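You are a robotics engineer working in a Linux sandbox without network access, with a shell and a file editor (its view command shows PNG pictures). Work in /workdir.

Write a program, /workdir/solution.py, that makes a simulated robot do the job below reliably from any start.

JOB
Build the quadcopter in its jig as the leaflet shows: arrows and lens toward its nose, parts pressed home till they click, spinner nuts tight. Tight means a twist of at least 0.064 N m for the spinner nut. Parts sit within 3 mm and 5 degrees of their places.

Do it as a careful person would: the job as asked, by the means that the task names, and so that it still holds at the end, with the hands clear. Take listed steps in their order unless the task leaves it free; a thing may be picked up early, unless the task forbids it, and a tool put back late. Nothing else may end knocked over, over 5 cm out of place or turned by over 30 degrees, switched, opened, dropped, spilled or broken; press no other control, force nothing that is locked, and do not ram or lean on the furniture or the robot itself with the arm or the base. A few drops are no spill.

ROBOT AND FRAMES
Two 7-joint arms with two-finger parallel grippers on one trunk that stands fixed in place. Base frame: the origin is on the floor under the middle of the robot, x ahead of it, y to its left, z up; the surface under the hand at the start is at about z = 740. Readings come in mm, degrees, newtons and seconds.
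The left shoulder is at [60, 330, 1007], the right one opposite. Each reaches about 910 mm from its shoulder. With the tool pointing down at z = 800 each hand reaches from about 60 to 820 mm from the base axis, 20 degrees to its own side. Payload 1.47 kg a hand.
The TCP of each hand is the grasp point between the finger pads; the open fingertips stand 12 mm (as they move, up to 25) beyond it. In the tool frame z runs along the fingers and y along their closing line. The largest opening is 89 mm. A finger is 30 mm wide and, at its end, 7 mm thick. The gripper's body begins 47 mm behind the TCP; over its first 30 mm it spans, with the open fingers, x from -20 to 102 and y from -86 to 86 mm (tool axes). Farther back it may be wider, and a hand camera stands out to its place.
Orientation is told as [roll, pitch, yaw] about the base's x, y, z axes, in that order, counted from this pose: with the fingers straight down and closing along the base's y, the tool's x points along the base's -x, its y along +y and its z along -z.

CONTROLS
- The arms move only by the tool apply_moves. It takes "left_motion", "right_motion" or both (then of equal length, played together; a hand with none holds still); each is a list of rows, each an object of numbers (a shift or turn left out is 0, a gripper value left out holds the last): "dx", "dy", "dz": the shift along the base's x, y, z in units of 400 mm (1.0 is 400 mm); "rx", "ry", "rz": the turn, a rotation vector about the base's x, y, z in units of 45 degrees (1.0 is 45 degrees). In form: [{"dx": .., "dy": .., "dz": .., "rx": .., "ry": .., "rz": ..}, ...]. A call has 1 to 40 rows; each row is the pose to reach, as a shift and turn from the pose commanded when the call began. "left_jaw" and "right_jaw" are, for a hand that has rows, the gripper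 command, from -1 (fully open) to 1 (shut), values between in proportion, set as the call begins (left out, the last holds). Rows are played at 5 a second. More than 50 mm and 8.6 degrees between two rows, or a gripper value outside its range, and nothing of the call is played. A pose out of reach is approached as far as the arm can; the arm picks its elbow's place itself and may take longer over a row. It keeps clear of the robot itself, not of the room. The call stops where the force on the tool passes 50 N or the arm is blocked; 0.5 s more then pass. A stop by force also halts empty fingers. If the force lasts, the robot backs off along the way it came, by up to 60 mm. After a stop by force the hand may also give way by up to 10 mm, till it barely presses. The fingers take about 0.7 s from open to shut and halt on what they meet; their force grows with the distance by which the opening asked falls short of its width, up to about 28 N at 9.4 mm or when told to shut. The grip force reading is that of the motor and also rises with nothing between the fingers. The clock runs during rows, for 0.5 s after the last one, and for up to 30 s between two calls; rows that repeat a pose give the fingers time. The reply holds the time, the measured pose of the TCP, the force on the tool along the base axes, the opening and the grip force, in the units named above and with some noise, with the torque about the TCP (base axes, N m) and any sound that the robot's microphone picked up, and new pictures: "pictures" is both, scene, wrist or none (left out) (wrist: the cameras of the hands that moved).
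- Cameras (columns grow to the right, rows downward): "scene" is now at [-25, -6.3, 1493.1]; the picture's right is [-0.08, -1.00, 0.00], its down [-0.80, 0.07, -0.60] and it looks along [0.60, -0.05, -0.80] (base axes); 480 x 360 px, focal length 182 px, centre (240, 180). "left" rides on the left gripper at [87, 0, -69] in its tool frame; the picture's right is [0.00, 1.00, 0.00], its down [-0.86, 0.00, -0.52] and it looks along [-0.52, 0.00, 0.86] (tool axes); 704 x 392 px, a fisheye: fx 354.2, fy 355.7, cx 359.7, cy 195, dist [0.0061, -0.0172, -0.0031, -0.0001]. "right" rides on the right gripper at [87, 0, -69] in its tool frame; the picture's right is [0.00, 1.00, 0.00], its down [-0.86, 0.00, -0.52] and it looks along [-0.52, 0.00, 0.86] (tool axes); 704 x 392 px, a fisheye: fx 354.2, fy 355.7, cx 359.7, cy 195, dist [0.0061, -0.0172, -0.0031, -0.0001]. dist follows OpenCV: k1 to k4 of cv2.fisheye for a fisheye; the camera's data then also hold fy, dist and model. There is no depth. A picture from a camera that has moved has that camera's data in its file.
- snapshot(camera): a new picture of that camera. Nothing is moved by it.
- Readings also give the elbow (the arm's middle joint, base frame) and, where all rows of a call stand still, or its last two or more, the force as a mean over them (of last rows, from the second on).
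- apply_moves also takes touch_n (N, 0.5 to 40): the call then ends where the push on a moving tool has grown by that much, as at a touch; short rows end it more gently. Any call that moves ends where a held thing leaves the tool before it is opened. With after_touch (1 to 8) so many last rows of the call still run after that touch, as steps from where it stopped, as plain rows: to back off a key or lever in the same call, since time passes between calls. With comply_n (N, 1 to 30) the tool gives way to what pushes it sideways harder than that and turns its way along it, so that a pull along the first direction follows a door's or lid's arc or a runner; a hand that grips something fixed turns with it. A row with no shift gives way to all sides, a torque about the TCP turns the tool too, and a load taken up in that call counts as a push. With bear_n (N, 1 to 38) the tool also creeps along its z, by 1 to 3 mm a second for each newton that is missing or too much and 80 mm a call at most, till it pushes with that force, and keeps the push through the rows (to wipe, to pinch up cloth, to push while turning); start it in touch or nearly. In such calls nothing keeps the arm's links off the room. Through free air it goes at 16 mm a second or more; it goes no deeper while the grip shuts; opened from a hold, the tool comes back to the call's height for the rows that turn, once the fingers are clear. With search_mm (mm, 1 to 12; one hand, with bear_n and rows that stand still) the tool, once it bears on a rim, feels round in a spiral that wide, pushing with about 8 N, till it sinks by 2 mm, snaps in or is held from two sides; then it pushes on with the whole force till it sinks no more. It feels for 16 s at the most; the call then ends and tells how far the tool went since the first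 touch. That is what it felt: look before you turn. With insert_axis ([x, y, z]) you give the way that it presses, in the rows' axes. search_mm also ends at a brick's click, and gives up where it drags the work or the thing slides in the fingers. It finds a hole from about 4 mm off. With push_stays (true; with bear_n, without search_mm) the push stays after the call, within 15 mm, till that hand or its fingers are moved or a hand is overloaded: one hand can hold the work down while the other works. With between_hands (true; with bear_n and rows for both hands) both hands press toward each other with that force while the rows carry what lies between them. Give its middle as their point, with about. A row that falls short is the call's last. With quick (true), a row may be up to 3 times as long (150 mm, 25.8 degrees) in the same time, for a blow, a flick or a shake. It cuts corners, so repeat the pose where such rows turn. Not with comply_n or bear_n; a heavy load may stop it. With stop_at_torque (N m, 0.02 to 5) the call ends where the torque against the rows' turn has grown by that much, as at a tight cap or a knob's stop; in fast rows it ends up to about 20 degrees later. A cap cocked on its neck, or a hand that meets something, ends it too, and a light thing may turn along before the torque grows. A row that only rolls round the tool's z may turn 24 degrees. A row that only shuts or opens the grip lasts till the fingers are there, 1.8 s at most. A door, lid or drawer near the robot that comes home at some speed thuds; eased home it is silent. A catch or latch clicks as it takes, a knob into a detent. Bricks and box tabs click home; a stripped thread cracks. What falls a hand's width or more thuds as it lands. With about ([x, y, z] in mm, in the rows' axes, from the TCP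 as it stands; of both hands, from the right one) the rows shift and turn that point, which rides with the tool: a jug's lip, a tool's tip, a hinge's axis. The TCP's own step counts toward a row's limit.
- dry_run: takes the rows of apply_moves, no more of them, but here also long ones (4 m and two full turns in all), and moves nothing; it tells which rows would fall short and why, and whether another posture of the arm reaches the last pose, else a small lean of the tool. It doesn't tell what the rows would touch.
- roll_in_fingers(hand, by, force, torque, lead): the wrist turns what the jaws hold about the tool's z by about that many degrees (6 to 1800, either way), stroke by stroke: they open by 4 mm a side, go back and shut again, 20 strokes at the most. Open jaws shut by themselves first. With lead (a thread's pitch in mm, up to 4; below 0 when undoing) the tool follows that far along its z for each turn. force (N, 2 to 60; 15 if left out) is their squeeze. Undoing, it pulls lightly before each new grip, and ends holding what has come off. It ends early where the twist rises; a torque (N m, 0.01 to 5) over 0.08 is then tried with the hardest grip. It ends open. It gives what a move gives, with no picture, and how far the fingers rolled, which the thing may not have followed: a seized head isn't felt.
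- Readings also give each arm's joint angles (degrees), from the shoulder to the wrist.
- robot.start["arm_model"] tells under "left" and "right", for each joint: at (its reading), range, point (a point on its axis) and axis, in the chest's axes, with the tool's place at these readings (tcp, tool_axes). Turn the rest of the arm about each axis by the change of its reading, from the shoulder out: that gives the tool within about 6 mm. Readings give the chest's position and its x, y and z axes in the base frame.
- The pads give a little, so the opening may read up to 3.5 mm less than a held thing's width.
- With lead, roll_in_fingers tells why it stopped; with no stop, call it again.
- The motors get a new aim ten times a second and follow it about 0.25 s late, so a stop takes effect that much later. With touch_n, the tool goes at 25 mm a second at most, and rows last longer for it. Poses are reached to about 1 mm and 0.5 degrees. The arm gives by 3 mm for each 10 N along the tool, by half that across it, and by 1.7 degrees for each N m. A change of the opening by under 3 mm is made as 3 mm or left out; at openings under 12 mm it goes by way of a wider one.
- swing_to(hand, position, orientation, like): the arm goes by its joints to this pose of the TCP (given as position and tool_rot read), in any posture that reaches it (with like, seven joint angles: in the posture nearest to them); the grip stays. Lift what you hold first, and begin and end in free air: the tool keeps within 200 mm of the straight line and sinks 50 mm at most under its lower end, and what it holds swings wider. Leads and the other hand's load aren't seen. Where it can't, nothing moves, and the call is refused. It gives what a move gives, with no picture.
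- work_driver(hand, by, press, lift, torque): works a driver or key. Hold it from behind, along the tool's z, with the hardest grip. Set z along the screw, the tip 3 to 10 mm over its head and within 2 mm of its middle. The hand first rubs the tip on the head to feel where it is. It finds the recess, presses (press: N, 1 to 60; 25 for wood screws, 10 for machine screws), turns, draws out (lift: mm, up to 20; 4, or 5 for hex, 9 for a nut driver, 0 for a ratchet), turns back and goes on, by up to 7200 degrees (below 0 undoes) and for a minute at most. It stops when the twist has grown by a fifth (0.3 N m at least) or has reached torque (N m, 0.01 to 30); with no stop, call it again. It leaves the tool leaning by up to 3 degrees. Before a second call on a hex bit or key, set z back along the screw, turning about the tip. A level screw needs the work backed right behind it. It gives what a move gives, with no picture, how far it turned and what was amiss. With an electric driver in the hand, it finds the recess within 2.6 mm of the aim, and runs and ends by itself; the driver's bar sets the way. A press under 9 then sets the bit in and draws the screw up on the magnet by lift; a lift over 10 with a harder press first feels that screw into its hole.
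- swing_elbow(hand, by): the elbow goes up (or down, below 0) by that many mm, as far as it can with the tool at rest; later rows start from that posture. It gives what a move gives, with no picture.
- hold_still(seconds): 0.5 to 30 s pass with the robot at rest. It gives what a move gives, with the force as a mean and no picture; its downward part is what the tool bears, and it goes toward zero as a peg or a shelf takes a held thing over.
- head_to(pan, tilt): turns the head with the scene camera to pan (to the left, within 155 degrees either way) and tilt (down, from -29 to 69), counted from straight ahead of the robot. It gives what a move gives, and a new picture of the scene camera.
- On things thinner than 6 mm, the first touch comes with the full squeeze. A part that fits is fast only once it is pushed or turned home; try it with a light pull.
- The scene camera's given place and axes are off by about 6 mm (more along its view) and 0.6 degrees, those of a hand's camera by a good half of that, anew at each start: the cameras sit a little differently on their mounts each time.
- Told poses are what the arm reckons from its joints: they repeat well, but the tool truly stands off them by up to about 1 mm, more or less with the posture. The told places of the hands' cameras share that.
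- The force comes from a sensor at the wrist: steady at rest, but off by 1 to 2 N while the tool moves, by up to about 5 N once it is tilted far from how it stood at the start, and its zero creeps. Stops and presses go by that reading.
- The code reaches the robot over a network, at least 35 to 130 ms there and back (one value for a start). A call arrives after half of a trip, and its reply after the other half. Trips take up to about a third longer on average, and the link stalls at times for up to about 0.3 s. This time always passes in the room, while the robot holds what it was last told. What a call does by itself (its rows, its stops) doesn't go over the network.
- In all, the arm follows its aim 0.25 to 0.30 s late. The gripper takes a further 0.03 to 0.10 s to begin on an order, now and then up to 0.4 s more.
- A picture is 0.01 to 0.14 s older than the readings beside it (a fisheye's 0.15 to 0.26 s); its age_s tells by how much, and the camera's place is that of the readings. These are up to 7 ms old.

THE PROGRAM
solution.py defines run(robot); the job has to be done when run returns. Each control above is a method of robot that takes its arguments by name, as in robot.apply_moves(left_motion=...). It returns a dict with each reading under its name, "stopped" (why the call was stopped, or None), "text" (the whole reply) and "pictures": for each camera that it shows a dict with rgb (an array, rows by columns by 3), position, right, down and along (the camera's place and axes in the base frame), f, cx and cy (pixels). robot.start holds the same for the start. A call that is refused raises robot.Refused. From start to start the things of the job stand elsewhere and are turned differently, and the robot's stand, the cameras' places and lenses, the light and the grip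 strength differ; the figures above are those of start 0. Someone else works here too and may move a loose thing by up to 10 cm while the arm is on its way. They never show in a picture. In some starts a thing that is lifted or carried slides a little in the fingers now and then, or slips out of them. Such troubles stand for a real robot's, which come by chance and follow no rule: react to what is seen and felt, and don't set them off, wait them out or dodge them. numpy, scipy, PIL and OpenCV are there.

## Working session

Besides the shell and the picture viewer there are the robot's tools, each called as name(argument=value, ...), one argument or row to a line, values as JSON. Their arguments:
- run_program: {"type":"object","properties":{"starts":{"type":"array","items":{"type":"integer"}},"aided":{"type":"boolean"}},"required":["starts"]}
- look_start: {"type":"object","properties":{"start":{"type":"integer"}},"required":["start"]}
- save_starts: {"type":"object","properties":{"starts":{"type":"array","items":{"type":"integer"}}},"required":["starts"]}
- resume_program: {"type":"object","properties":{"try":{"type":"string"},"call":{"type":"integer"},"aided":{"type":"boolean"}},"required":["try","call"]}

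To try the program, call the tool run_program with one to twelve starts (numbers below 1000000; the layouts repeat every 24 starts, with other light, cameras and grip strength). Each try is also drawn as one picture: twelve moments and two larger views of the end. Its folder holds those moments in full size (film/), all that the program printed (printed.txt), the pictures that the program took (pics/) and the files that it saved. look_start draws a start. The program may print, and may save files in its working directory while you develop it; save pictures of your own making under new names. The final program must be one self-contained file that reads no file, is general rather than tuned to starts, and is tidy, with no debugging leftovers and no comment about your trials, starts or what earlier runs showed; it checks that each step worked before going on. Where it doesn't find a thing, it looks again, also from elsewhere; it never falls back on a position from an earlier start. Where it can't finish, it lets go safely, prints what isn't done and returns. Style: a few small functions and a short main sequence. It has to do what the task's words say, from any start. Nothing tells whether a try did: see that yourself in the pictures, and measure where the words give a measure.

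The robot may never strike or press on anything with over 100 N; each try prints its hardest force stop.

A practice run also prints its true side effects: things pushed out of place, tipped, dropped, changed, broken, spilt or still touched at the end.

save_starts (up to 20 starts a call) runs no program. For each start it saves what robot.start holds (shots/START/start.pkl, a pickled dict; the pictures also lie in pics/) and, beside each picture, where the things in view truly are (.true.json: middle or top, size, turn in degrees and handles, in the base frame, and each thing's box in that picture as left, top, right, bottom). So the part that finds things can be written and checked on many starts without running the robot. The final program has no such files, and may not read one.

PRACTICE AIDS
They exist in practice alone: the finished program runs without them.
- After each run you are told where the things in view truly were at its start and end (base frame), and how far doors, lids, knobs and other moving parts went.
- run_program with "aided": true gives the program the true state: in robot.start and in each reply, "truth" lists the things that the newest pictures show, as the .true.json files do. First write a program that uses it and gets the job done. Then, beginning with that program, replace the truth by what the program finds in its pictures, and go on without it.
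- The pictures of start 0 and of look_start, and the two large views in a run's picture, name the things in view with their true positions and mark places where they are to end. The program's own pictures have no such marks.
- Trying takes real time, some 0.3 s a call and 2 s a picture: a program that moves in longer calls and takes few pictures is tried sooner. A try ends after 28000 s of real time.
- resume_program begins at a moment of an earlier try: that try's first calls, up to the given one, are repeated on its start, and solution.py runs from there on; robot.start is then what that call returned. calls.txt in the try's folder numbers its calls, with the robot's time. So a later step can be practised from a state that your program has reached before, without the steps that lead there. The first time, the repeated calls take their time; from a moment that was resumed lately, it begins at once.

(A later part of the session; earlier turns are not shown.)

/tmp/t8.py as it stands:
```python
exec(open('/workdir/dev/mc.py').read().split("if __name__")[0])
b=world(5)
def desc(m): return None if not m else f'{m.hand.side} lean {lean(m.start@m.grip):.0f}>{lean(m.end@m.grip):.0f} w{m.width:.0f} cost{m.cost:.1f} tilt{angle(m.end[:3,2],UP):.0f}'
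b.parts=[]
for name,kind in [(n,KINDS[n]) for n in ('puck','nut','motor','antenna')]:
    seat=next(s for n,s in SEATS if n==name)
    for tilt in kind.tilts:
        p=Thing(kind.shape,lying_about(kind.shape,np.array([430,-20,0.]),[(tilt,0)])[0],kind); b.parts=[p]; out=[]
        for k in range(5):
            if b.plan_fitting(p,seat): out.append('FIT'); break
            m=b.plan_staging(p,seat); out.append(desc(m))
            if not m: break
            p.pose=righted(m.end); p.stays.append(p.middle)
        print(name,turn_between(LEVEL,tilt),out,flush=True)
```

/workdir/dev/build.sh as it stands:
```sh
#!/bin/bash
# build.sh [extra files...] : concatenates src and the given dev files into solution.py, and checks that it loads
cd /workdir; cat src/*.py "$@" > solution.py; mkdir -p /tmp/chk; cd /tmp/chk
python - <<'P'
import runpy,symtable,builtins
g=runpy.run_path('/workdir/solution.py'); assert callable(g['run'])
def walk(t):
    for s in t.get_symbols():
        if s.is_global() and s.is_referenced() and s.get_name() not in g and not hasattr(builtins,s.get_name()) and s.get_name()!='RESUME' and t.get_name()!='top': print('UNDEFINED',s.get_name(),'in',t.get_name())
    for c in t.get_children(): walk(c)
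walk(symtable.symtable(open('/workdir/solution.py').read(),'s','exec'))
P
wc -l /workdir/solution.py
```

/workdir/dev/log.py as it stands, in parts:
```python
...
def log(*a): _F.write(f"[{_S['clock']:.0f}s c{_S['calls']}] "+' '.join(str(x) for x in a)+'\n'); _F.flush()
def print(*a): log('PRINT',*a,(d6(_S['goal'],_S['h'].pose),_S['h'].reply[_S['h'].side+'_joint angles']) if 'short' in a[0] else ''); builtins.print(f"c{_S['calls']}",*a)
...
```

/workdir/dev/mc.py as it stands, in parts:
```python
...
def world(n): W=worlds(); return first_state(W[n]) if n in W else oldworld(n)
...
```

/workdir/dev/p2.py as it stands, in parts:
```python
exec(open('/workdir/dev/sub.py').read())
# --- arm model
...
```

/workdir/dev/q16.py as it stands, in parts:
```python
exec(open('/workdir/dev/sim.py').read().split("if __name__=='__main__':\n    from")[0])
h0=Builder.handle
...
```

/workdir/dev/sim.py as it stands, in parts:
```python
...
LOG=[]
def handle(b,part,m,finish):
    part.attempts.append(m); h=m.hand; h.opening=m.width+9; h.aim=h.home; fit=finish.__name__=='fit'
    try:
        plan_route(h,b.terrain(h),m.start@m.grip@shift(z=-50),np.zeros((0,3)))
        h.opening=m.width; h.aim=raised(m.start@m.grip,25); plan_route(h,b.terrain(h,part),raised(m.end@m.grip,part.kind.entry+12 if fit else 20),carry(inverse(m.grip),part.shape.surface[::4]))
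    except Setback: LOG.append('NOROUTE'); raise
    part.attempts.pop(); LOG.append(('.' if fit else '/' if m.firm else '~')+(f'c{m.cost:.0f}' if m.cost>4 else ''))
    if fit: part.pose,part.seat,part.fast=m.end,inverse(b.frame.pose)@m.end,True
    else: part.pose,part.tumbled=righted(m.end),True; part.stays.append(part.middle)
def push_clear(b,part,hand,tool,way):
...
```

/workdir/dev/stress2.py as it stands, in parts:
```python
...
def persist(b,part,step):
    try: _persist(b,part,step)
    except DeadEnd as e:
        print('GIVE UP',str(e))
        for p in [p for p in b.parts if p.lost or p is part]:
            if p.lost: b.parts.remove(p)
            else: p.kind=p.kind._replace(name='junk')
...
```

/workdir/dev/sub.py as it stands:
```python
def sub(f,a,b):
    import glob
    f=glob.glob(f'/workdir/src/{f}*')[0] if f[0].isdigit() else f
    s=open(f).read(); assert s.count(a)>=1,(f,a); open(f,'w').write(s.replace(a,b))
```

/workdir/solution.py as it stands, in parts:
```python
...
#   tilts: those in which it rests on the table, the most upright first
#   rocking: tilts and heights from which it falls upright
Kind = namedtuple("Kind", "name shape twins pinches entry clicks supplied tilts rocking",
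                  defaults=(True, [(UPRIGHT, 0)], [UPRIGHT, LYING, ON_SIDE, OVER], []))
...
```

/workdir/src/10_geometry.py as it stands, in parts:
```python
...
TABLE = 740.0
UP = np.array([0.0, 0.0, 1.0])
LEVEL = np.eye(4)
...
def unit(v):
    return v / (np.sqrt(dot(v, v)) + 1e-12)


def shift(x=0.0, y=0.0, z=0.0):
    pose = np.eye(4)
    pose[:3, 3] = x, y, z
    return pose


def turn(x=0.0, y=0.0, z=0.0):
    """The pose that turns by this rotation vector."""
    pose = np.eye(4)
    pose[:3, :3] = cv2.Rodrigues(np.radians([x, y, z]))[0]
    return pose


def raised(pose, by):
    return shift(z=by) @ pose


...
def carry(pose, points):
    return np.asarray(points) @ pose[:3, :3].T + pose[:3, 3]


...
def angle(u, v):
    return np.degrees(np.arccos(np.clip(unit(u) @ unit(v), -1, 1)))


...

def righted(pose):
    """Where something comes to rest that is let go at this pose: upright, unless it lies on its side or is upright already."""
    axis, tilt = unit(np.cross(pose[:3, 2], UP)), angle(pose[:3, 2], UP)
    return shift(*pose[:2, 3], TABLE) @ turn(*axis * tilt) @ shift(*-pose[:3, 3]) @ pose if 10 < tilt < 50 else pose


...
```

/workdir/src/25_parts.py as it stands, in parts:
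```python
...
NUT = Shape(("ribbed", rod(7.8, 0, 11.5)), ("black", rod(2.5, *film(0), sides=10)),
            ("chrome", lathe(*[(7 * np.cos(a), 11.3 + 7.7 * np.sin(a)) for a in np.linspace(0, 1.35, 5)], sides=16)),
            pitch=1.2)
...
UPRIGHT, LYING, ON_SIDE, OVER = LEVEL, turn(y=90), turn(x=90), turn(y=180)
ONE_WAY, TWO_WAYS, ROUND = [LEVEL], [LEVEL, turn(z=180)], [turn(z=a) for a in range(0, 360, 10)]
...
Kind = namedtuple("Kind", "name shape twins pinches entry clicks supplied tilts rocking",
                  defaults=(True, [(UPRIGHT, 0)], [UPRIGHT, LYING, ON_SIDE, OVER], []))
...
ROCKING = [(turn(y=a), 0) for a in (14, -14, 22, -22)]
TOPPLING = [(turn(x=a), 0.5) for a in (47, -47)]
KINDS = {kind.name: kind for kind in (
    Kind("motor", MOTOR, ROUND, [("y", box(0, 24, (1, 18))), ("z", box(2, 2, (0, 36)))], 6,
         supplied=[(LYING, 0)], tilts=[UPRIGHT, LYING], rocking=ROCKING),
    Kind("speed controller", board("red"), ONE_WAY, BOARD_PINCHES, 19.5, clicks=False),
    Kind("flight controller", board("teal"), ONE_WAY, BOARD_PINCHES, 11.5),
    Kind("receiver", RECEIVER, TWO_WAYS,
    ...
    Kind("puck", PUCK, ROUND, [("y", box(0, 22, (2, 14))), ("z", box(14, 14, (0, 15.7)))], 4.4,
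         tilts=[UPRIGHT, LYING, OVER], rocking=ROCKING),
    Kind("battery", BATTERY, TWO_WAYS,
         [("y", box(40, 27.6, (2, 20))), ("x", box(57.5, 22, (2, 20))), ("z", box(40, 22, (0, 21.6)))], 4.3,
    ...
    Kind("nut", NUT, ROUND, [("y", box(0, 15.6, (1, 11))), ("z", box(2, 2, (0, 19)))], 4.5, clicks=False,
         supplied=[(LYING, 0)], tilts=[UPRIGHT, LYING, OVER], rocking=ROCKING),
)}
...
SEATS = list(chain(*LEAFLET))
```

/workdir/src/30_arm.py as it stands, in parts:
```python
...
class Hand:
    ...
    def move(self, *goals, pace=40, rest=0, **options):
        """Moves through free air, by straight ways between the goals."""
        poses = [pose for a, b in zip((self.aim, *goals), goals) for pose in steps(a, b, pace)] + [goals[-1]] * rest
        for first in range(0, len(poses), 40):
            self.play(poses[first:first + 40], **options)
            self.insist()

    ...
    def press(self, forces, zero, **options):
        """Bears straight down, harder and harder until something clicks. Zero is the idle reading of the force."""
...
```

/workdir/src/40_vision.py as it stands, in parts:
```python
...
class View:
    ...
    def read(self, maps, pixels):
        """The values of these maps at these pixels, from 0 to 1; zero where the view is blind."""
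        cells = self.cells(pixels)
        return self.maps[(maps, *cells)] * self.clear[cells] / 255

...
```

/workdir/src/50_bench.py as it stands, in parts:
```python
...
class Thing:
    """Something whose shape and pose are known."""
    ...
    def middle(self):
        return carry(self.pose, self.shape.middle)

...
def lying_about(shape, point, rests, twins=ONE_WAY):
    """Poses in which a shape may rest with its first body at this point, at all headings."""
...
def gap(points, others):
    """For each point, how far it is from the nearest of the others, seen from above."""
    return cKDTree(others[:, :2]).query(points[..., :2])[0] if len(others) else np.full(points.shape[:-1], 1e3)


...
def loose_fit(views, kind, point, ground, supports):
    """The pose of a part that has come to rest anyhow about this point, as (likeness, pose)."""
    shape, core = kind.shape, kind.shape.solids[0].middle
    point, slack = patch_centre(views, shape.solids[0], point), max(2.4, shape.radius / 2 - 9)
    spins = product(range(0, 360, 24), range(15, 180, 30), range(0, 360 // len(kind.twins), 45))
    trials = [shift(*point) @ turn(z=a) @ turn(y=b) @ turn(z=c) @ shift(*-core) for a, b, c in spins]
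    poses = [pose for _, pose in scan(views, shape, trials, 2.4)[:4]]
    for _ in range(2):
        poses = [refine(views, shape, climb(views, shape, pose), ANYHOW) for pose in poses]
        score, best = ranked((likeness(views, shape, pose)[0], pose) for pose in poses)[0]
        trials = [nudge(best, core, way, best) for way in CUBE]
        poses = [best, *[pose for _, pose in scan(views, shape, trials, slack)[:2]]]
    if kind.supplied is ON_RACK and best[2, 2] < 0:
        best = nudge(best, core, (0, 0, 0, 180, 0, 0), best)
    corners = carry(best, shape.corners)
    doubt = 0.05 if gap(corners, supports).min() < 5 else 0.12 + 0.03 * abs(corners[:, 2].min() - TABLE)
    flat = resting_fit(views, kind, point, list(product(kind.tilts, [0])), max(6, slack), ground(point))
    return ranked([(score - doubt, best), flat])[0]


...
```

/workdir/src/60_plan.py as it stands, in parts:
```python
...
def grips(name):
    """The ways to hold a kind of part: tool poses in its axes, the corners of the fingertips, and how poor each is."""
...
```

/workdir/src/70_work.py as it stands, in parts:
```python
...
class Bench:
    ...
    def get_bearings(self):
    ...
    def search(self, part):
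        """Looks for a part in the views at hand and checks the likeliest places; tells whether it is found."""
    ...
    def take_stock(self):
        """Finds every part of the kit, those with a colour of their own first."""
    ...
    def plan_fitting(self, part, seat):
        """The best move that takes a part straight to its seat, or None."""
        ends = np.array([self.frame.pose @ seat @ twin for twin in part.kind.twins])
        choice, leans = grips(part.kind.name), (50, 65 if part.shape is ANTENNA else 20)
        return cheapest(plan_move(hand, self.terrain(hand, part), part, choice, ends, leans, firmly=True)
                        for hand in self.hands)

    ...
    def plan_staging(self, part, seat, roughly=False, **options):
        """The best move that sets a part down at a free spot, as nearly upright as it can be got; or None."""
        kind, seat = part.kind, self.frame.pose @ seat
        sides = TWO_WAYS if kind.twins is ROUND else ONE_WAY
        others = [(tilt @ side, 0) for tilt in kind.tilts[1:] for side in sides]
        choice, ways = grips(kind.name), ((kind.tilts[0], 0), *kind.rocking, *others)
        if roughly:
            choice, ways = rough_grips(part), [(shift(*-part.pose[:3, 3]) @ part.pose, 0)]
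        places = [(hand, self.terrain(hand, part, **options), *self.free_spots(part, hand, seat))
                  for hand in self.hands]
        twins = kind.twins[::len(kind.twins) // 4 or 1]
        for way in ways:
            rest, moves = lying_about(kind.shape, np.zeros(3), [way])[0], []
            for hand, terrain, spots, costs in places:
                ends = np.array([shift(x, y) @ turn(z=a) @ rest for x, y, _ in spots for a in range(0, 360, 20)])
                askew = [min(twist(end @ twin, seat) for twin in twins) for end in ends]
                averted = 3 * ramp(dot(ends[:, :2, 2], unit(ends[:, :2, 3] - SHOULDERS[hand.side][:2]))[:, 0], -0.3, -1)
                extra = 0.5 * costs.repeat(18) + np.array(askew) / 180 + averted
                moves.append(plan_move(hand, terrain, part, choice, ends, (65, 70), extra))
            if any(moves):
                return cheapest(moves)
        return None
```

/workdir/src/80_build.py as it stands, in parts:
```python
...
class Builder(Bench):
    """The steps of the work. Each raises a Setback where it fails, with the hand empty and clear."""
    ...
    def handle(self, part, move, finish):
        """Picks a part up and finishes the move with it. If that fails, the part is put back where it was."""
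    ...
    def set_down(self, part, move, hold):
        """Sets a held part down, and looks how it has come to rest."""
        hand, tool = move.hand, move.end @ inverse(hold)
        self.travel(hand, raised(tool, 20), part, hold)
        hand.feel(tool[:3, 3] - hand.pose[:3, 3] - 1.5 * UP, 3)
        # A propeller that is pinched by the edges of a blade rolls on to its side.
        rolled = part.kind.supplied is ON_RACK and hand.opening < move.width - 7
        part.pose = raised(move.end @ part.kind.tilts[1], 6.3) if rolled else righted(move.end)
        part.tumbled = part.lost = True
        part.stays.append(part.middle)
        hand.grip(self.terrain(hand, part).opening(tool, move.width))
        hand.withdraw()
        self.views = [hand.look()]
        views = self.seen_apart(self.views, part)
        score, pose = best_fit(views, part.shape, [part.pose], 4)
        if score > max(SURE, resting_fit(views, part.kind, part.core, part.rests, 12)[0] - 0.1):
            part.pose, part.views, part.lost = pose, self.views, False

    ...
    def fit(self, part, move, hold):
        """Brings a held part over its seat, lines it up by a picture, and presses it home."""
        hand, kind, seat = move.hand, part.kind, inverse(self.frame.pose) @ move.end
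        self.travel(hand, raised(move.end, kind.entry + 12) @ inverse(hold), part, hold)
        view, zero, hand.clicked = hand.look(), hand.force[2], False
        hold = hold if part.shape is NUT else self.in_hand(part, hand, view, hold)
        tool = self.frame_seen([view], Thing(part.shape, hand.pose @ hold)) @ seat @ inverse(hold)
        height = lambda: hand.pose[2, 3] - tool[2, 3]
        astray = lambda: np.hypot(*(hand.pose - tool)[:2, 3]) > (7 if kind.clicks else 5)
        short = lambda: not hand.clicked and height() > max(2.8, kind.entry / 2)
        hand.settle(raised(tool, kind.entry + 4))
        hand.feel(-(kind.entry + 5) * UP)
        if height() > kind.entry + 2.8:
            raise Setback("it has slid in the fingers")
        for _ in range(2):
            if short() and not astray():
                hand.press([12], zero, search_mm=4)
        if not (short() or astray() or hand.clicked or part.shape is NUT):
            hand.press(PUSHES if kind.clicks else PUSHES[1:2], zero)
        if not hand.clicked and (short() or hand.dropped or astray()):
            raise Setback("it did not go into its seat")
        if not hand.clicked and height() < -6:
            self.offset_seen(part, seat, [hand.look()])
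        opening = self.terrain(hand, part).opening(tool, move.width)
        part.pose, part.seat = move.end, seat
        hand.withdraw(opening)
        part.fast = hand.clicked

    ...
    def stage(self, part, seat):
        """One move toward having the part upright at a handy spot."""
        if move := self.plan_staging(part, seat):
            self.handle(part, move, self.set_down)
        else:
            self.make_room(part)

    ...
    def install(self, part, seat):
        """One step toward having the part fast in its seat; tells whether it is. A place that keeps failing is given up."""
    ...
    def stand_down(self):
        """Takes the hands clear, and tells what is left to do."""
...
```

View /tmp/a.png

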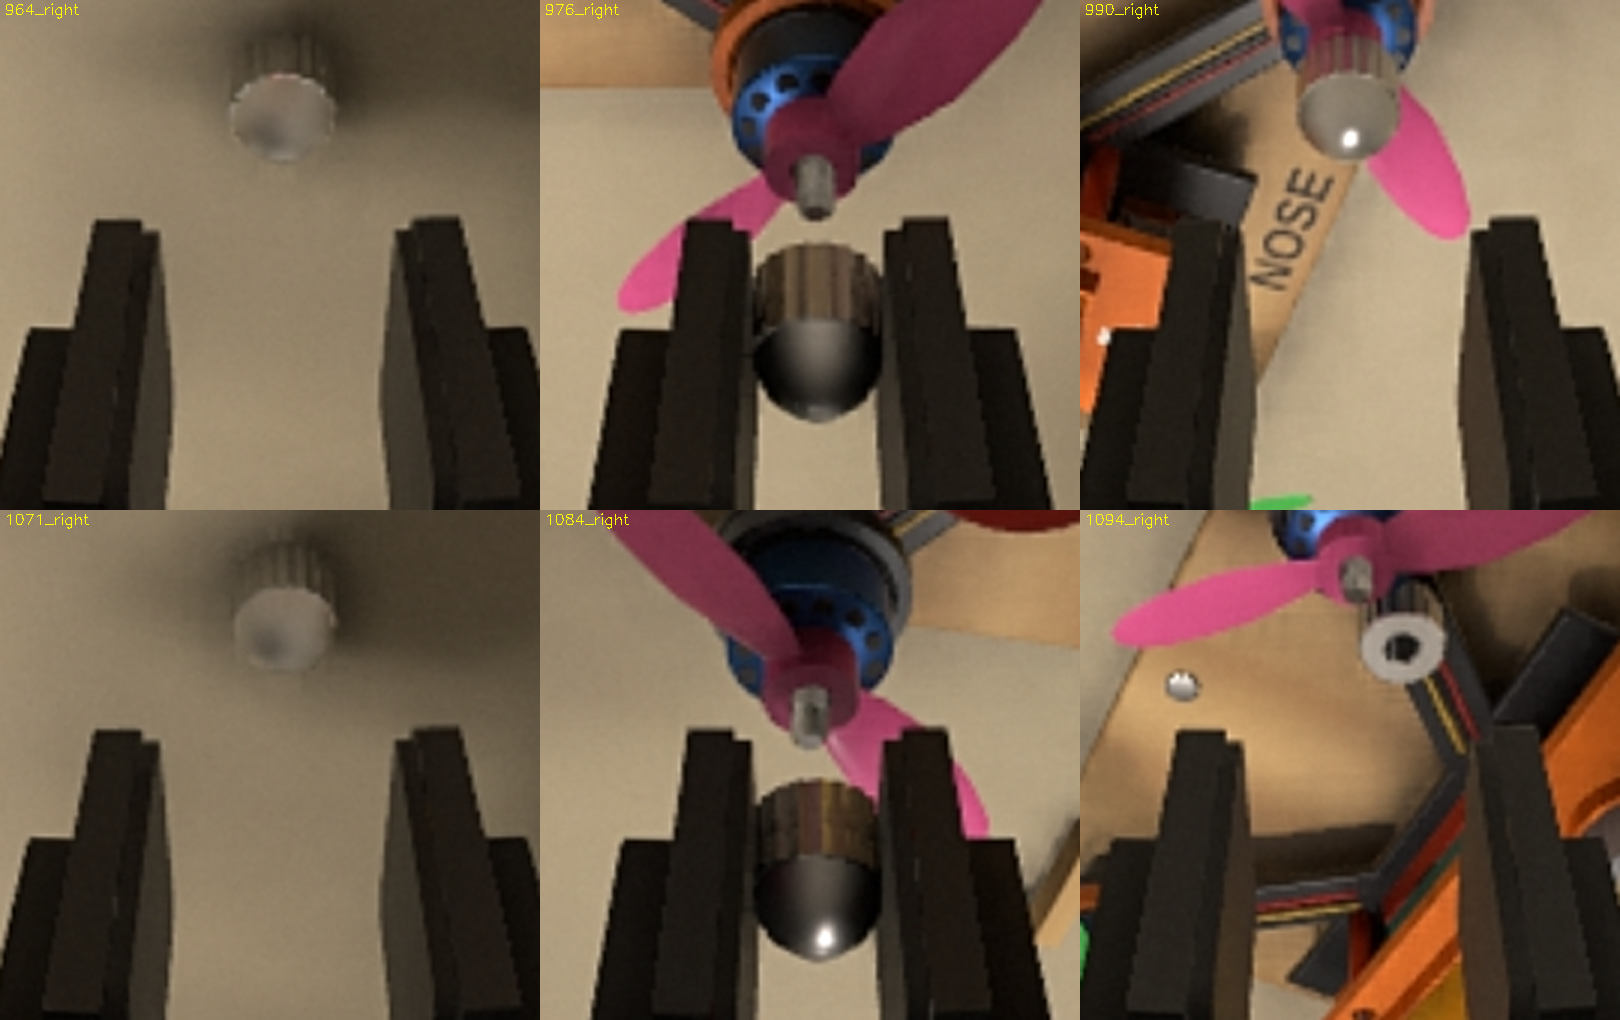

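```bash
cd /workdir; python - <<'P'
import glob,re,numpy as np
out=[]
for f in sorted(glob.glob('runs/04[4-9]_*/log.txt')+glob.glob('runs/05[0-5]_*/log.txt')):
    L=open(f).read().split('\n')
    for i,l in enumerate(L):
        if 'move fit nut' in l:
            seg=[]
            for m in L[i+1:i+22]:
                if 'INSTALL' in m: break
                seg.append(m)
            k=[j for j,m in enumerate(seg) if ' frame [' in m]
            if not k: continue
            rest=seg[k[0]+1:]
            w=[m for m in rest if 'withdraw; from aim' in m]
            if not w: continue
            z=float(re.search(r'\[([^\[\]]*)\]$',w[0])[1].split()[2])+8.5
            j=rest.index(w[0])
            out.append((z,f[5:17],l.split(']')[0][1:],'felt' if 'True' in rest[0] else 'free',sum('press' in m for m in rest[:j]),[m.split('PRINT')[1][22:50] for m in rest if 'PRINT' in m]))
out.sort()
print(len(out)); print(np.round([o[0] for o in out if not o[4]],1))
for o in out:
    if o[4] or o[5]: print(round(o[0],1),*o[1:])
P
sed -n 1,60p src/60_plan.py | grep -n "def gripper_points" -A16; grep -n "def feel" -A22 src/30_arm.py;  grep -n "def press" -A22 src/30_arm.py; grep -n "def withdraw" -A12 src/30_arm.py
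```

```text
159
[-1.3 -0.8 -0.7 -0.6 -0.6 -0.6 -0.5 -0.5 -0.5 -0.5 -0.4 -0.4 -0.4 -0.4
 -0.4 -0.3 -0.3 -0.3 -0.3 -0.3 -0.3 -0.2 -0.2 -0.2 -0.2 -0.2 -0.2 -0.2
 -0.2 -0.2 -0.1 -0.1 -0.1 -0.1 -0.1  0.   0.   0.   0.   0.   0.   0.
  0.   0.   0.   0.1  0.1  0.1  0.1  0.1  0.2  0.2  0.3  0.3  0.4  0.9
  1.   1.   1.1  1.4  1.4  1.4  1.6  1.6  1.6  1.6  1.7  1.7  1.8  2.
  2.1  2.3  2.4  2.9  3.4  3.5]
-60.2 048_start124 1256s c662 felt 1 [' it did not go into its seat']
-59.1 048_start137 1614s c863 felt 1 [' it did not go into its seat']
-57.7 044_start66/ 1824s c984 felt 1 [' it is not to be seen in its']
-3.3 048_start135 1920s c966 felt 1 []
-2.6 046_start82/ 1702s c917 felt 1 []
-2.2 053_start163 2873s c1476 felt 1 ['lt. ']
-2.2 055_start217 2389s c1232 felt 1 []
-2.1 048_start128 2186s c1183 felt 1 ['lt. ']
-1.7 045_start75/ 1705s c960 felt 1 []
-1.7 046_start81/ 1980s c1004 felt 1 []
-1.7 046_start82/ 2118s c1123 felt 1 ['lt. ']
-1.7 048_start124 1706s c896 felt 1 []
-1.7 048_start142 1412s c727 felt 1 []
-1.7 053_start151 2387s c1248 felt 1 []
-1.7 055_start203 2284s c1199 felt 1 []
-1.6 045_start77/ 1498s c761 felt 1 []
-1.6 048_start135 1725s c873 felt 1 []
-1.6 055_start205 1903s c1051 felt 1 []
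-1.5 046_start81/ 2606s c1340 felt 1 ['lt. ']
-1.5 048_start142 1650s c848 felt 1 []
-1.5 053_start151 2797s c1479 felt 1 ['lt. ']
-1.5 053_start160 2684s c1358 felt 1 []
-1.4 046_start82/ 1904s c1017 felt 1 []
-1.4 048_start121 1377s c720 felt 1 []
-1.4 053_start167 2325s c1247 felt 1 []
-1.4 055_start217 2815s c1449 felt 1 ['lt. ']
-1.3 045_start76/ 4226s c2145 felt 1 ['lt. ']
-1.3 046_start83/ 1394s c773 felt 1 []
-1.3 053_start150 3578s c1697 felt 1 []
-1.3 053_start156 2926s c1509 felt 1 ['lt. ']
-1.2 048_start128 1595s c850 felt 1 []
-1.2 053_start156 2306s c1182 felt 1 []
-1.1 045_start77/ 1686s c858 felt 1 []
-1.1 046_start83/ 1768s c984 felt 1 []
-1.1 046_start97/ 1336s c747 felt 1 []
-1.1 048_start137 1684s c900 felt 1 []
-1.1 048_start137 1931s c1030 felt 1 []
-1.1 053_start160 2326s c1169 felt 1 []
-1.1 055_start205 2391s c1326 felt 1 []
-1.0 044_start69/ 1578s c861 felt 1 [' the left arm was stopped: s']
-1.0 046_start97/ 1557s c867 felt 1 []
-1.0 055_start200 2844s c1425 felt 1 []
-0.9 045_start73/ 1774s c947 felt 1 [' a move was refused: row 3 s', ' the nut was not found. ']
-0.9 046_start80/ 1353s c751 felt 1 []
-0.9 048_start142 2075s c1068 felt 1 ['lt. ']
-0.9 053_start163 2492s c1280 felt 1 []
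-0.9 055_start203 2098s c1105 felt 1 []
-0.8 045_start77/ 1884s c961 felt 1 []
-0.8 045_start87/ 1988s c1074 felt 1 []
-0.8 046_start79/ 1961s c1055 felt 1 ['lt. ']
-0.8 046_start80/ 1826s c1008 felt 1 []
-0.8 053_start167 2101s c1129 felt 1 []
-0.7 048_start124 1316s c692 felt 1 []
-0.7 048_start137 2152s c1142 felt 1 []
-0.7 053_start167 2949s c1547 felt 1 ['lt. ']
-0.6 045_start75/ 2311s c1299 free 0 ['lt. ']
-0.6 046_start81/ 2421s c1240 felt 1 []
-0.6 046_start95/ 2109s c1186 free 0 ['lt. ']
-0.5 044_start60/ 1818s c1018 free 0 ['lt. ']
-0.5 046_start80/ 1587s c877 felt 1 []
-0.5 048_start122 1634s c850 felt 1 []
-0.5 048_start124 1917s c1005 free 0 ['lt. ']
-0.5 048_start141 1350s c716 felt 1 []
-0.5 053_start151 2188s c1141 felt 1 []
-0.5 053_start163 2682s c1378 felt 1 []
-0.5 055_start205 2692s c1492 free 0 ['lt. ']
-0.5 055_start214 3299s c1656 felt 1 []
-0.5 055_start217 2591s c1329 felt 1 []
-0.4 048_start122 1999s c1040 felt 0 ['lt. ']
-0.4 053_start156 2727s c1408 felt 1 []
-0.3 046_start83/ 1962s c1091 free 0 ['lt. ']
-0.3 048_start135 2127s c1066 free 0 ['lt. ']
-0.3 053_start156 2494s c1282 felt 1 []
-0.2 044_start69/ 1260s c696 felt 1 []
-0.2 045_start77/ 2078s c1060 free 0 ['lt. ']
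-0.2 053_start160 2866s c1456 felt 0 ['propeller. ']
-0.1 053_start149 3305s c1672 felt 1 ['lt. ']
-0.1 055_start200 4012s c1983 free 0 ['']
0.0 044_start70/ 1487s c827 felt 1 []
0.0 046_start80/ 2054s c1126 felt 0 ['lt. ']
0.0 048_start121 2033s c1064 free 0 ['lt. ']
0.0 055_start203 2892s c1506 free 0 ['lt. ']
0.1 046_start97/ 1966s c1092 free 0 ['lt. ']
0.1 048_start141 1981s c1056 free 0 ['lt. ']
0.1 053_start150 4075s c1932 free 0 [' 1 x puck, 1 x antenna. ']
0.2 044_start66/ 1620s c878 felt 1 []
0.2 048_start137 2347s c1242 free 0 ['lt. ']
0.4 044_start60/ 1624s c916 felt 1 []
0.4 045_start87/ 1804s c975 felt 1 []
0.5 045_start76/ 2544s c1351 felt 1 [' a move was refused: row 3 s']
0.5 045_start78/ 1920s c989 felt 1 []
0.5 045_start87/ 2195s c1183 felt 1 ['lt. ']
0.6 044_start66/ 1436s c772 felt 1 []
0.6 045_start72/ 1700s c935 felt 1 []
0.7 044_start67/ 1278s c710 felt 1 []
0.8 044_start61/ 1586s c865 felt 1 []
0.8 045_start72/ 1909s c1052 felt 1 []
0.8 045_start76/ 2277s c1209 felt 1 []
0.8 045_start78/ 1504s c768 felt 1 []
1.0 045_start76/ 1425s c758 felt 1 []
1.0 045_start76/ 1609s c857 free 0 [' the right arm falls short o', ' the nut was not found. ']
1.1 045_start78/ 2116s c1093 free 0 ['lt. ']
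1.6 044_start61/ 2139s c1162 free 0 ['lt. ']
1.6 044_start66/ 2209s c1212 free 0 ['lt. ']
1.6 044_start67/ 1854s c1034 felt 0 ['lt. ']
1.6 045_start72/ 2095s c1154 felt 1 ['lt. ']
2.3 044_start66/ 1871s c1014 free 0 [' the left arm was stopped: s']
20:def gripper_points(opening, shut):
21-    """Points on the fingers, and points on the rest of the gripper."""
22-    boxes = gripper_boxes(opening, shut)
23-    return [np.vstack([lattice(spans, pitch) for spans in some]) for some, pitch in ((boxes[:4], 6.5), (boxes[4:], 18))]
24-
25-
26-class Terrain:
27-    """The room that one arm has: sideways, and over each spot of the table with a narrow and with a wide margin."""
28-
29-    def __init__(self, side, elbow_room, bodies, tops, margin):
30-        self.side, self.elbow_room = side, elbow_room
31-        heights = np.full(EXTENT, TABLE, np.float32)
32-        heights[self.cells(tops)] = tops[:, 2]
33-        heights = cv2.dilate(heights, np.ones((7, 7), np.uint8))
34-        drawn = np.zeros_like(heights)
35-        for corners in sorted(bodies, key=lambda corners: corners[:, 2].max()):
36-            cv2.fillConvexPoly(drawn, cv2.convexHull(np.column_stack(self.cells(corners)[::-1])), corners[:, 2].max())
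194:    def feel(self, way, force=4, pace=2):
195-        """Moves this way until the tool touches something, and tells whether it did."""
196-        self.play(steps(self.aim, shift(*way) @ self.aim, max(pace, np.linalg.norm(way) / 39)), touch_n=force)
197-        return bool(self.stopped)
198-
199-    def bear(self, force, **options):
200-        self.play([self.aim] * 8, insert_axis=[0, 0, -1], bear_n=max(1, force), **options)
201-
202-    def press(self, forces, zero, **options):
203-        """Bears straight down, harder and harder until something clicks. Zero is the idle reading of the force."""
204-        for force in forces:
205-            if not self.clicked and not self.dropped:
206-                self.bear(force + zero, **options or dict(comply_n=2))
207-        # It eases off by degrees, as a sudden release would jerk the part out of its catch.
208-        for _ in range(4):
209-            if not self.dropped:
210-                self.bear(0.45 * (self.force[2] - zero) + zero, comply_n=1)
211-            if self.force[2] - zero < 3:
212-                break
213-        self.aim = self.pose
214-
215-    def wring(self, end, opening, calls):
216-        """Turns what lies between the fingers a quarter turn clockwise, in so many calls; returns the most twist."""
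202:    def press(self, forces, zero, **options):
203-        """Bears straight down, harder and harder until something clicks. Zero is the idle reading of the force."""
204-        for force in forces:
205-            if not self.clicked and not self.dropped:
206-                self.bear(force + zero, **options or dict(comply_n=2))
207-        # It eases off by degrees, as a sudden release would jerk the part out of its catch.
208-        for _ in range(4):
209-            if not self.dropped:
210-                self.bear(0.45 * (self.force[2] - zero) + zero, comply_n=1)
211-            if self.force[2] - zero < 3:
212-                break
213-        self.aim = self.pose
214-
215-    def wring(self, end, opening, calls):
216-        """Turns what lies between the fingers a quarter turn clockwise, in so many calls; returns the most twist."""
217-        rows = [end @ turn(z=a) for a in np.linspace(-90, 0, 9)]
218-        self.play(steps(self.aim, end, 15) + rows[::-2], opening=opening)
219-        idle, twists = self.twist, []
220-        for poses in np.array_split([rows[0]] * 3 + rows[1:], calls):
221-            self.play(poses, opening=0)
222-            self.insist()
223-            twists.append(self.twist - idle)
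224-        return max(twists)
188:    def withdraw(self, opening=None):
189-        """Opens the fingers this far, and draws them back along their length."""
190-        if opening:
191-            self.grip(opening)
192-        self.move(self.aim @ shift(z=-STANDOFF), pace=15)
193-
194-    def feel(self, way, force=4, pace=2):
195-        """Moves this way until the tool touches something, and tells whether it did."""
196-        self.play(steps(self.aim, shift(*way) @ self.aim, max(pace, np.linalg.norm(way) / 39)), touch_n=force)
197-        return bool(self.stopped)
198-
199-    def bear(self, force, **options):
200-        self.play([self.aim] * 8, insert_axis=[0, 0, -1], bear_n=max(1, force), **options)
```

```bash
cd /workdir; cat > /tmp/e4.py <<'E'
exec(open('/workdir/dev/sub.py').read())
sub('70','''        others = [(tilt @ side, 0) for tilt in kind.tilts[1:] for side in sides]
        choice, ways = grips(kind.name), ((kind.tilts[0], 0), *kind.rocking, *others)
''','''        ways = [(kind.tilts[0], 0), *kind.rocking, *[(tilt @ side, 0) for tilt in kind.tilts[1:] for side in sides]]
        choice, ways = grips(kind.name), sorted(ways, key=lambda way: round(angle(way[0][:3, 2], UP)))
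''')
sub('25','''#   rocking: tilts and heights from which it falls upright
''','''#   rocking: tilts and heights from which it falls upright, or on to its side
''')
sub('25','''TOPPLING =''','''KEELING = [(turn(y=a), 0) for a in (104, -104, 112, -112)]
TOPPLING =''')
sub('25','''         tilts=[UPRIGHT, LYING, OVER], rocking=ROCKING),
    Kind("battery"''','''         tilts=[UPRIGHT, LYING, OVER], rocking=ROCKING + KEELING),
    Kind("battery"''')
sub('25','''supplied=[(LYING, 0)], tilts=[UPRIGHT, LYING, OVER], rocking=ROCKING),''','''supplied=[(LYING, 0)], tilts=[UPRIGHT, LYING, OVER], rocking=ROCKING + KEELING),''')
E
python /tmp/e4.py; time python /tmp/t8.py; grep -n "def best_fit" -A22 src/40_vision.py; grep -n "FLAT\|ANYHOW =" src/*.py | head
```

```text
puck [0. 0. 0.] ['FIT']
puck [ 0. 90.  0.] ['left lean 40>36 w22 cost4.0 tilt14', 'FIT']
puck [  0. 180.   0.] ['left lean 40>36 w22 cost3.5 tilt104', 'left lean 24>66 w22 cost3.4 tilt14', 'FIT']
nut [0. 0. 0.] ['FIT']
nut [ 0. 90.  0.] ['left lean 10>66 w16 cost3.6 tilt14', 'FIT']
nut [  0. 180.   0.] ['left lean 30>60 w16 cost3.9 tilt90', 'left lean 60>16 w16 cost4.2 tilt14', 'FIT']
motor [0. 0. 0.] ['FIT']
motor [ 0. 90.  0.] ['left lean 40>36 w24 cost3.4 tilt14', 'FIT']
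antenna [ 0. 86.  0.] ['FIT']
308:def best_fit(views, shape, poses, reach, spread=ON_TABLE, leaning=False):
309-    """The pose near one of these that agrees best with the views, as (likeness, pose). It may lean if need be."""
310-    fits = []
311-    for _, rough in scan(views, shape, poses, reach)[:3] if views else []:
312-        near = scan(views, shape, [nudge(rough, shape.middle, (0, 0, 0, 0, 0, a)) for a in (-4, 0, 4)], 2.4)[0][1]
313-        fits.append((0, refine(views, shape, near, spread)))
314-        if leaning:
315-            fits.append((0.04, refine(views, shape, climb(views, shape, rough), ANYHOW)))
316-    return ranked([(likeness(views, shape, pose)[0] - doubt, pose) for doubt, pose in fits] + [(0, poses[0])])[0]
src/40_vision.py:236:ANYHOW = (6, 6, 3, 6, 6, 12)
real	0m13.415s
user	0m12.756s
sys	0m0.362s
```

```bash
cd /workdir; cat > /tmp/e5.py <<'E'
exec(open('/workdir/dev/sub.py').read())
sub('10','''def righted(pose):
    """Where something comes to rest that is let go at this pose: if it is tipped, it falls back upright."""
    axis, tilt = unit(np.cross(pose[:3, 2], UP)), angle(pose[:3, 2], UP)
    return shift(*pose[:2, 3], TABLE) @ turn(*axis * tilt) @ shift(*-pose[:3, 3]) @ pose if 10 < tilt < 72 else pose
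''','''def come_to_rest(pose, corners):
    """Where a body comes to rest that is let go at this pose: if it is tipped, it falls upright or on to its side."""
    axis, tilt = unit(np.cross(pose[:3, 2], UP)), angle(pose[:3, 2], UP)
    fall = tilt if 10 < tilt < 72 else tilt - 90 if 100 < tilt < 120 else 0
    fallen = shift(*pose[:3, 3]) @ turn(*axis * fall) @ shift(*-pose[:3, 3]) @ pose
    return raised(fallen, TABLE - carry(fallen, corners)[:, 2].min()) if fall else pose
''')
sub('80','''        part.pose = raised(move.end @ part.kind.tilts[1], 6.3) if rolled else righted(move.end)
''','''        part.pose = raised(move.end @ part.kind.tilts[1], 6.3) if rolled else come_to_rest(move.end, part.shape.corners)
''')
sub('80','''        short = lambda: not hand.clicked and height() > max(2.8, kind.entry / 2)
''','''        short = lambda play=max(2.8, kind.entry / 2): not hand.clicked and height() > play
''')
sub('80','''        for _ in range(2):
            if short() and not astray():
                hand.press([12], zero, search_mm=4)
''','''        for first in True, False:
            if (short(1) if first and part.shape is NUT else short()) and not astray():
                hand.press([12], zero, search_mm=4)
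''')
sub('/workdir/dev/sim.py','righted(m.end)','come_to_rest(m.end,part.shape.corners)')
E
python /tmp/e5.py; grep -n "righted" src/*.py dev/*.py | cut -c1-100; awk 'length>120{print FILENAME": "FNR}' src/*.py
cat > /tmp/t10.py <<'E'
exec(open('/workdir/dev/sim.py').read().split("if __name__=='__main__':\n    from multi")[0])
ATTEMPTS=9
FACES=[LEVEL,turn(y=90),turn(y=-90),turn(x=90),turn(x=-90),OVER]
def job(a):
    n,name,f,seed=a; b=world(n); rng=np.random.default_rng(seed); kind=KINDS[name]; b.parts=[]
    for _ in range(100):
        at=np.array([rng.uniform(330,800),b.frame.middle[1]+rng.uniform(-380,330),0])
        p=Thing(kind.shape,turn(z=rng.uniform(0,360))@lying_about(kind.shape,np.zeros(3),[(FACES[f]@turn(z=rng.uniform(0,360)*(kind.twins is ROUND)),0)])[0],kind); p.pose=shift(*at)@p.pose
        if gap(p.points,np.vstack([b.clutter,b.leaflets,*[t.points for t in b.fixtures]])).min()>25: break
    p.tumbled=True; b.parts=[p]; seat=next(s for nm,s in SEATS if nm==name); LOG.clear()
    try: b.persist(p,lambda:b.install(p,seat)); ok=True
    except DeadEnd: ok=False
    return ok,a,at.round()[:2],''.join(LOG)
F={'motor':[1,5],'speed controller':[1,2,3,4,5],'receiver':[1,3,5],'camera':[1,2,3,4,5],'deck':[3,5],'antenna':[0,5],'puck':[1,5,5,5],'battery':[1,3,5],'pink propeller':[3,4,5],'nut':[1,5,5,5]}
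J=[(n,name,f,100*n+k) for n in eval(sys.argv[1]) for name in F for k,f in enumerate(F[name])]
from multiprocessing import Pool
with Pool(2) as pool:
    R=[]
    for r in pool.imap(job,J):
        R.append(r)
        if not r[0] or r[3].count('/')>3 or 'NOR' in r[3] or 'PUSH' in r[3]: builtins.print(*r,flush=True)
builtins.print(len(R),sum(r[0] for r in R))
E
time timeout 400 python /tmp/t10.py "[5,8,11]"
```

```text
dev/p1.py:74:        part.pose, part.tumbled, part.lost = righted(move.end), True, True
dev/p1.py:77:        part.pose = raised(move.end @ part.kind.tilts[1], 6.3) if rolled else righted(m
dev/u4.py:19:            if m: part.pose=righted(m.end)
dev/u4.py:37:                part.pose=righted(m.end)
True (5, 'camera', 3, 502) [ 396. -191.] /c4///.
False (5, 'deck', 3, 500) [452. 113.] ~~~~~~~c4~c4~c4
False (5, 'pink propeller', 5, 502) [ 396. -191.] ~c5~c4~c4~c5~c5~c5~c5~c5~c5
False (8, 'deck', 3, 800) [ 490. -351.] ~~~~~~~~~
False (8, 'pink propeller', 5, 802) [ 390. -265.] ~c6~~c4~c4~c4~c4~c4~c4~c4
True (11, 'camera', 4, 1103) [437. 169.] /c5////.
False (11, 'deck', 3, 1100) [ 421. -201.] ~~~~~~~~~c4
False (11, 'pink propeller', 5, 1102) [ 585. -322.] ~c4~~c4~c4~c4~c4~c4~c4~c5
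99 93
real	1m58.589s
user	3m35.936s
sys	0m8.836s
```

```bash
cd /workdir; cat dev/flip.py; tail -22 dev/log.py | cut -c1-260
```

```text
# ---- development only: turns the deck upside down first
def _run(robot):
    b=Builder(robot); b.get_bearings()
    global SEATS
    SEATS=[s for s in SEATS if s[0] in('deck','puck','battery','speed controller','flight controller','antenna','camera','receiver')]
    b.take_stock()
    deck=[p for p in b.parts if p.shape is DECK][0]; kind=deck.kind; seat=shift(-12,0,53.5)
    def over():
        if deck.pose[2,2]<-0.9: return True
        deck.kind=kind._replace(tilts=[turn(y=105),UPRIGHT],rocking=[(turn(y=-105),0)])
        move=b.plan_staging(deck,seat); deck.kind=kind
        b.handle(deck,move,b.set_down); deck.lost=True
    b.persist(deck,over); log('FLIPPED')
    b.build([('deck',seat)]); b.stand_down()
                b.build([(n,s) for n,s in step if not any(p.seat is not None and p.kind.name==n and distance(p.seat,s)<1 for p in b.parts)])
            b.stand_down()
        else: _run(robot)
    except Exception:
        log(traceback.format_exc()); builtins.print(traceback.format_exc()[-120:])
    log('END real',round(time.time()-_S['t0']),'cpu',round(time.process_time()),'pics',_S['pics'],'MB',__import__('resource').getrusage(0).ru_maxrss//1024)
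    pickle.dump([(c,s,{k:v for k,v in p.items() if k!='rgb'},*r) for c,s,p,*r in _V],open('views.pkl','wb')); pickle.dump(_T,open('truth.pkl','wb'))
VERBOSE=False
class Spy:
    def __init__(s,r): s.r=r; s.Refused=r.Refused; s.start=r.start
    def __getattr__(s,n):
        f=getattr(s.r,n)
        def g(**k):
            side=k.get('hand') or ('left' if 'left_motion' in k else 'right')
            try: r=f(**k)
            except s.Refused as e: log('  REFUSED',n,str(e)[:200],np.round(k.get('position',0)),np.round(k.get('like',0))); raise
            q=np.array(r[side+'_joint angles'])
            if VERBOSE or (n=='swing_to' and abs(q-k['like']).max()>25): log('   ',n,len(k.get(side+'_motion',[])),np.round(r[side+'_position']),q.round(),np.round(k.get('like',0)),np.round(r[side+'_elbow']))
            return r
        return g
_run2=run
def run(robot): _run2(Spy(robot))
```

```bash
cd /workdir; cat > dev/flip2.py <<'E'

# ---- development only: turns the puck and a nut upside down first
def _run(robot):
    b=Builder(robot); b.get_bearings()
    global SEATS
    SEATS=[s for s in SEATS if s[0]!='nut']+[SEATS[-1]]
    b.take_stock()
    for name in 'puck','nut':
        p=[p for p in b.parts if p.kind.name==name][0]; kind=p.kind; seat=next(s for n,s in SEATS if n==name)
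        def over():
            if p.pose[2,2]<-0.99: return True
            move=None
            for tilts in ((180,),(-170,170,166,-166),(90,-90,76,-76)):
                for a in tilts:
                    if not move:
                        p.kind=kind._replace(tilts=[turn(y=a)],rocking=[]); move=b.plan_staging(p,seat); p.kind=kind
            rest=come_to_rest; globals()['come_to_rest']=lambda pose,c:pose
            b.handle(p,move,b.set_down); p.lost=True; globals()['come_to_rest']=rest
        def back():
            if b.plan_fitting(p,seat): return True
            b.stage(p,seat)
        global ATTEMPTS
        ATTEMPTS=6
        with suppress(DeadEnd):
            b.persist(p,over); log('FLIPPED'); b.persist(p,back); log('BACK')
    b.stand_down()
E
dev/build.sh dev/log.py dev/flip2.py
```

```text
2039 /workdir/solution.py
```

run_program(
  starts=[245,250],
  aided=true,
)

```text
start 245: the program ran to its end; ended at 604 s after 259 calls; force stops 0; side effects: none; picture: runs/058_start245/film.png
truly, at the start (base frame, mm): green propeller middle [529.0, -304.0, 750.0], turned -89.0 degrees; pink propeller middle [626.0, -288.0, 750.0], turned -90.0 degrees; green propeller middle [573.0, -296.0, 750.0], turned -81.0 degrees; pink propeller middle [702.0, -269.0, 750.0], turned -99.0 degrees; speed controller middle [742.0, -156.0, 744.0], turned 92.0 degrees; brushless motor middle [413.0, -108.0, 752.0], turned 70.0 degrees; spinner nut middle [668.0, -477.0, 748.0], turned 38.0 degrees; brushless motor middle [691.0, -374.0, 752.0], turned 9.0 degrees; spinner nut middle [500.0, -545.0, 748.0], turned 72.0 degrees; brushless motor middle [686.0, -578.0, 752.0], turned -119.0 degrees; spinner nut middle [785.0, -398.0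, 748.0], turned 114.0 degrees; brushless motor middle [620.0, -479.0, 752.0], turned -49.0 degrees; spinner nut middle [716.0, -510.0, 748.0], turned -114.0 degrees; flight controller middle [898.0, 168.0, 744.0], turned 164.0 degrees; nose camera middle [685.0, 144.0, 750.0], turned 138.0 degrees; radio receiver middle [782.0, 179.0, 749.0], turned 39.0 degrees
truly, at the end (base frame, mm): green propeller middle [529.0, -304.0, 750.0], turned -89.0 degrees; pink propeller middle [626.0, -288.0, 750.0], turned -90.0 degrees; green propeller middle [573.0, -296.0, 750.0], turned -81.0 degrees; pink propeller middle [702.0, -269.0, 750.0], turned -99.0 degrees; speed controller middle [742.0, -156.0, 744.0], turned 92.0 degrees; brushless motor middle [413.0, -108.0, 752.0], turned 70.0 degrees; spinner nut middle [500.0, -545.0, 748.0], turned 72.0 degrees; brushless motor middle [620.0, -479.0, 752.0], turned -49.0 degrees; spinner nut middle [350.0, 38.0, 750.0], turned -79.0 degrees; flight controller middle [898.0, 168.0, 744.0], turned 164.0 degrees; nose camera middle [685.0, 144.0, 750.0], turned 138.0 degrees; radio receiver middle [782.0, 179.0, 749.0], turned 39.0 degrees; top deck middle [565.0, 90.0, 755.0], turned -91.0 degrees; drone battery middle [512.0, 168.0, 751.0], turned -64.0 degrees; navigation puck middle [469.0, -59.0, 748.0], turned 35.0 degrees; video antenna middle [574.0, -434.0, 747.0], turned -66.0 degrees
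c261 Not fitted: 4 x motor, 1 x speed controller, 1 x flight controller, 1 x receiver, 1 x camera, 1 x deck, 1 x puck, 1 x antenna, 1 x battery, 2 x pink propeller, 2 x green propeller, 1 x nut.

start 250: the program ran to its end; ended at 684 s after 306 calls; force stops 0; side effects: none; picture: runs/058_start250/film.png
truly, at the start (base frame, mm): green propeller middle [510.0, -185.0, 760.0], turned -94.0 degrees; pink propeller middle [610.0, -185.0, 760.0], turned -91.0 degrees; green propeller middle [573.0, -171.0, 750.0], turned -91.0 degrees; pink propeller middle [683.0, -185.0, 750.0], turned -69.0 degrees; speed controller middle [435.0, -58.0, 744.0], turned -2.0 degrees; brushless motor middle [570.0, -301.0, 752.0], turned 58.0 degrees; spinner nut middle [516.0, -282.0, 748.0], turned 64.0 degrees; brushless motor middle [442.0, -129.0, 752.0], turned -77.0 degrees; spinner nut middle [699.0, -288.0, 748.0], turned -16.0 degrees; brushless motor middle [391.0, -254.0, 752.0], turned 38.0 degrees; spinner nut middle [687.0, -111.0, 748.0], turned 17.0 degrees; brushless motor middle [653.0, -406.0, 752.0], turned -68.0 degrees; spinner nut middle [748.0, 114.0, 748.0], turned 72.0 degrees; flight controller middle [747.0, 221.0, 744.0], turned -121.0 degrees; nose camera middle [412.0, 233.0, 750.0], turned -103.0 degrees; radio receiver middle [816.0, 239.0, 749.0], turned -128.0 degrees
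truly, at the end (base frame, mm): green propeller middle [510.0, -185.0, 760.0], turned -94.0 degrees; pink propeller middle [610.0, -185.0, 760.0], turned -91.0 degrees; green propeller middle [573.0, -171.0, 750.0], turned -91.0 degrees; speed controller middle [435.0, -58.0, 744.0], turned -2.0 degrees; brushless motor middle [570.0, -301.0, 752.0], turned 58.0 degrees; spinner nut middle [516.0, -282.0, 748.0], turned 64.0 degrees; brushless motor middle [442.0, -129.0, 752.0], turned -77.0 degrees; brushless motor middle [391.0, -254.0, 752.0], turned 38.0 degrees; brushless motor middle [653.0, -406.0, 752.0], turned -68.0 degrees; spinner nut middle [351.0, 1.0, 750.0], turned -118.0 degrees; flight controller middle [747.0, 221.0, 744.0], turned -121.0 degrees; nose camera middle [412.0, 233.0, 750.0], turned -103.0 degrees; top deck middle [566.0, 190.0, 755.0], turned -90.0 degrees; drone battery middle [461.0, 161.0, 751.0], turned -2.0 degrees; navigation puck middle [430.0, 19.0, 748.0], turned -117.0 degrees; video antenna middle [472.0, 62.0, 747.0], turned -138.0 degrees
c308 Not fitted: 4 x motor, 1 x speed controller, 1 x flight controller, 1 x receiver, 1 x camera, 1 x deck, 1 x puck, 1 x antenna, 1 x battery, 2 x pink propeller, 2 x green propeller, 1 x nut.
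```

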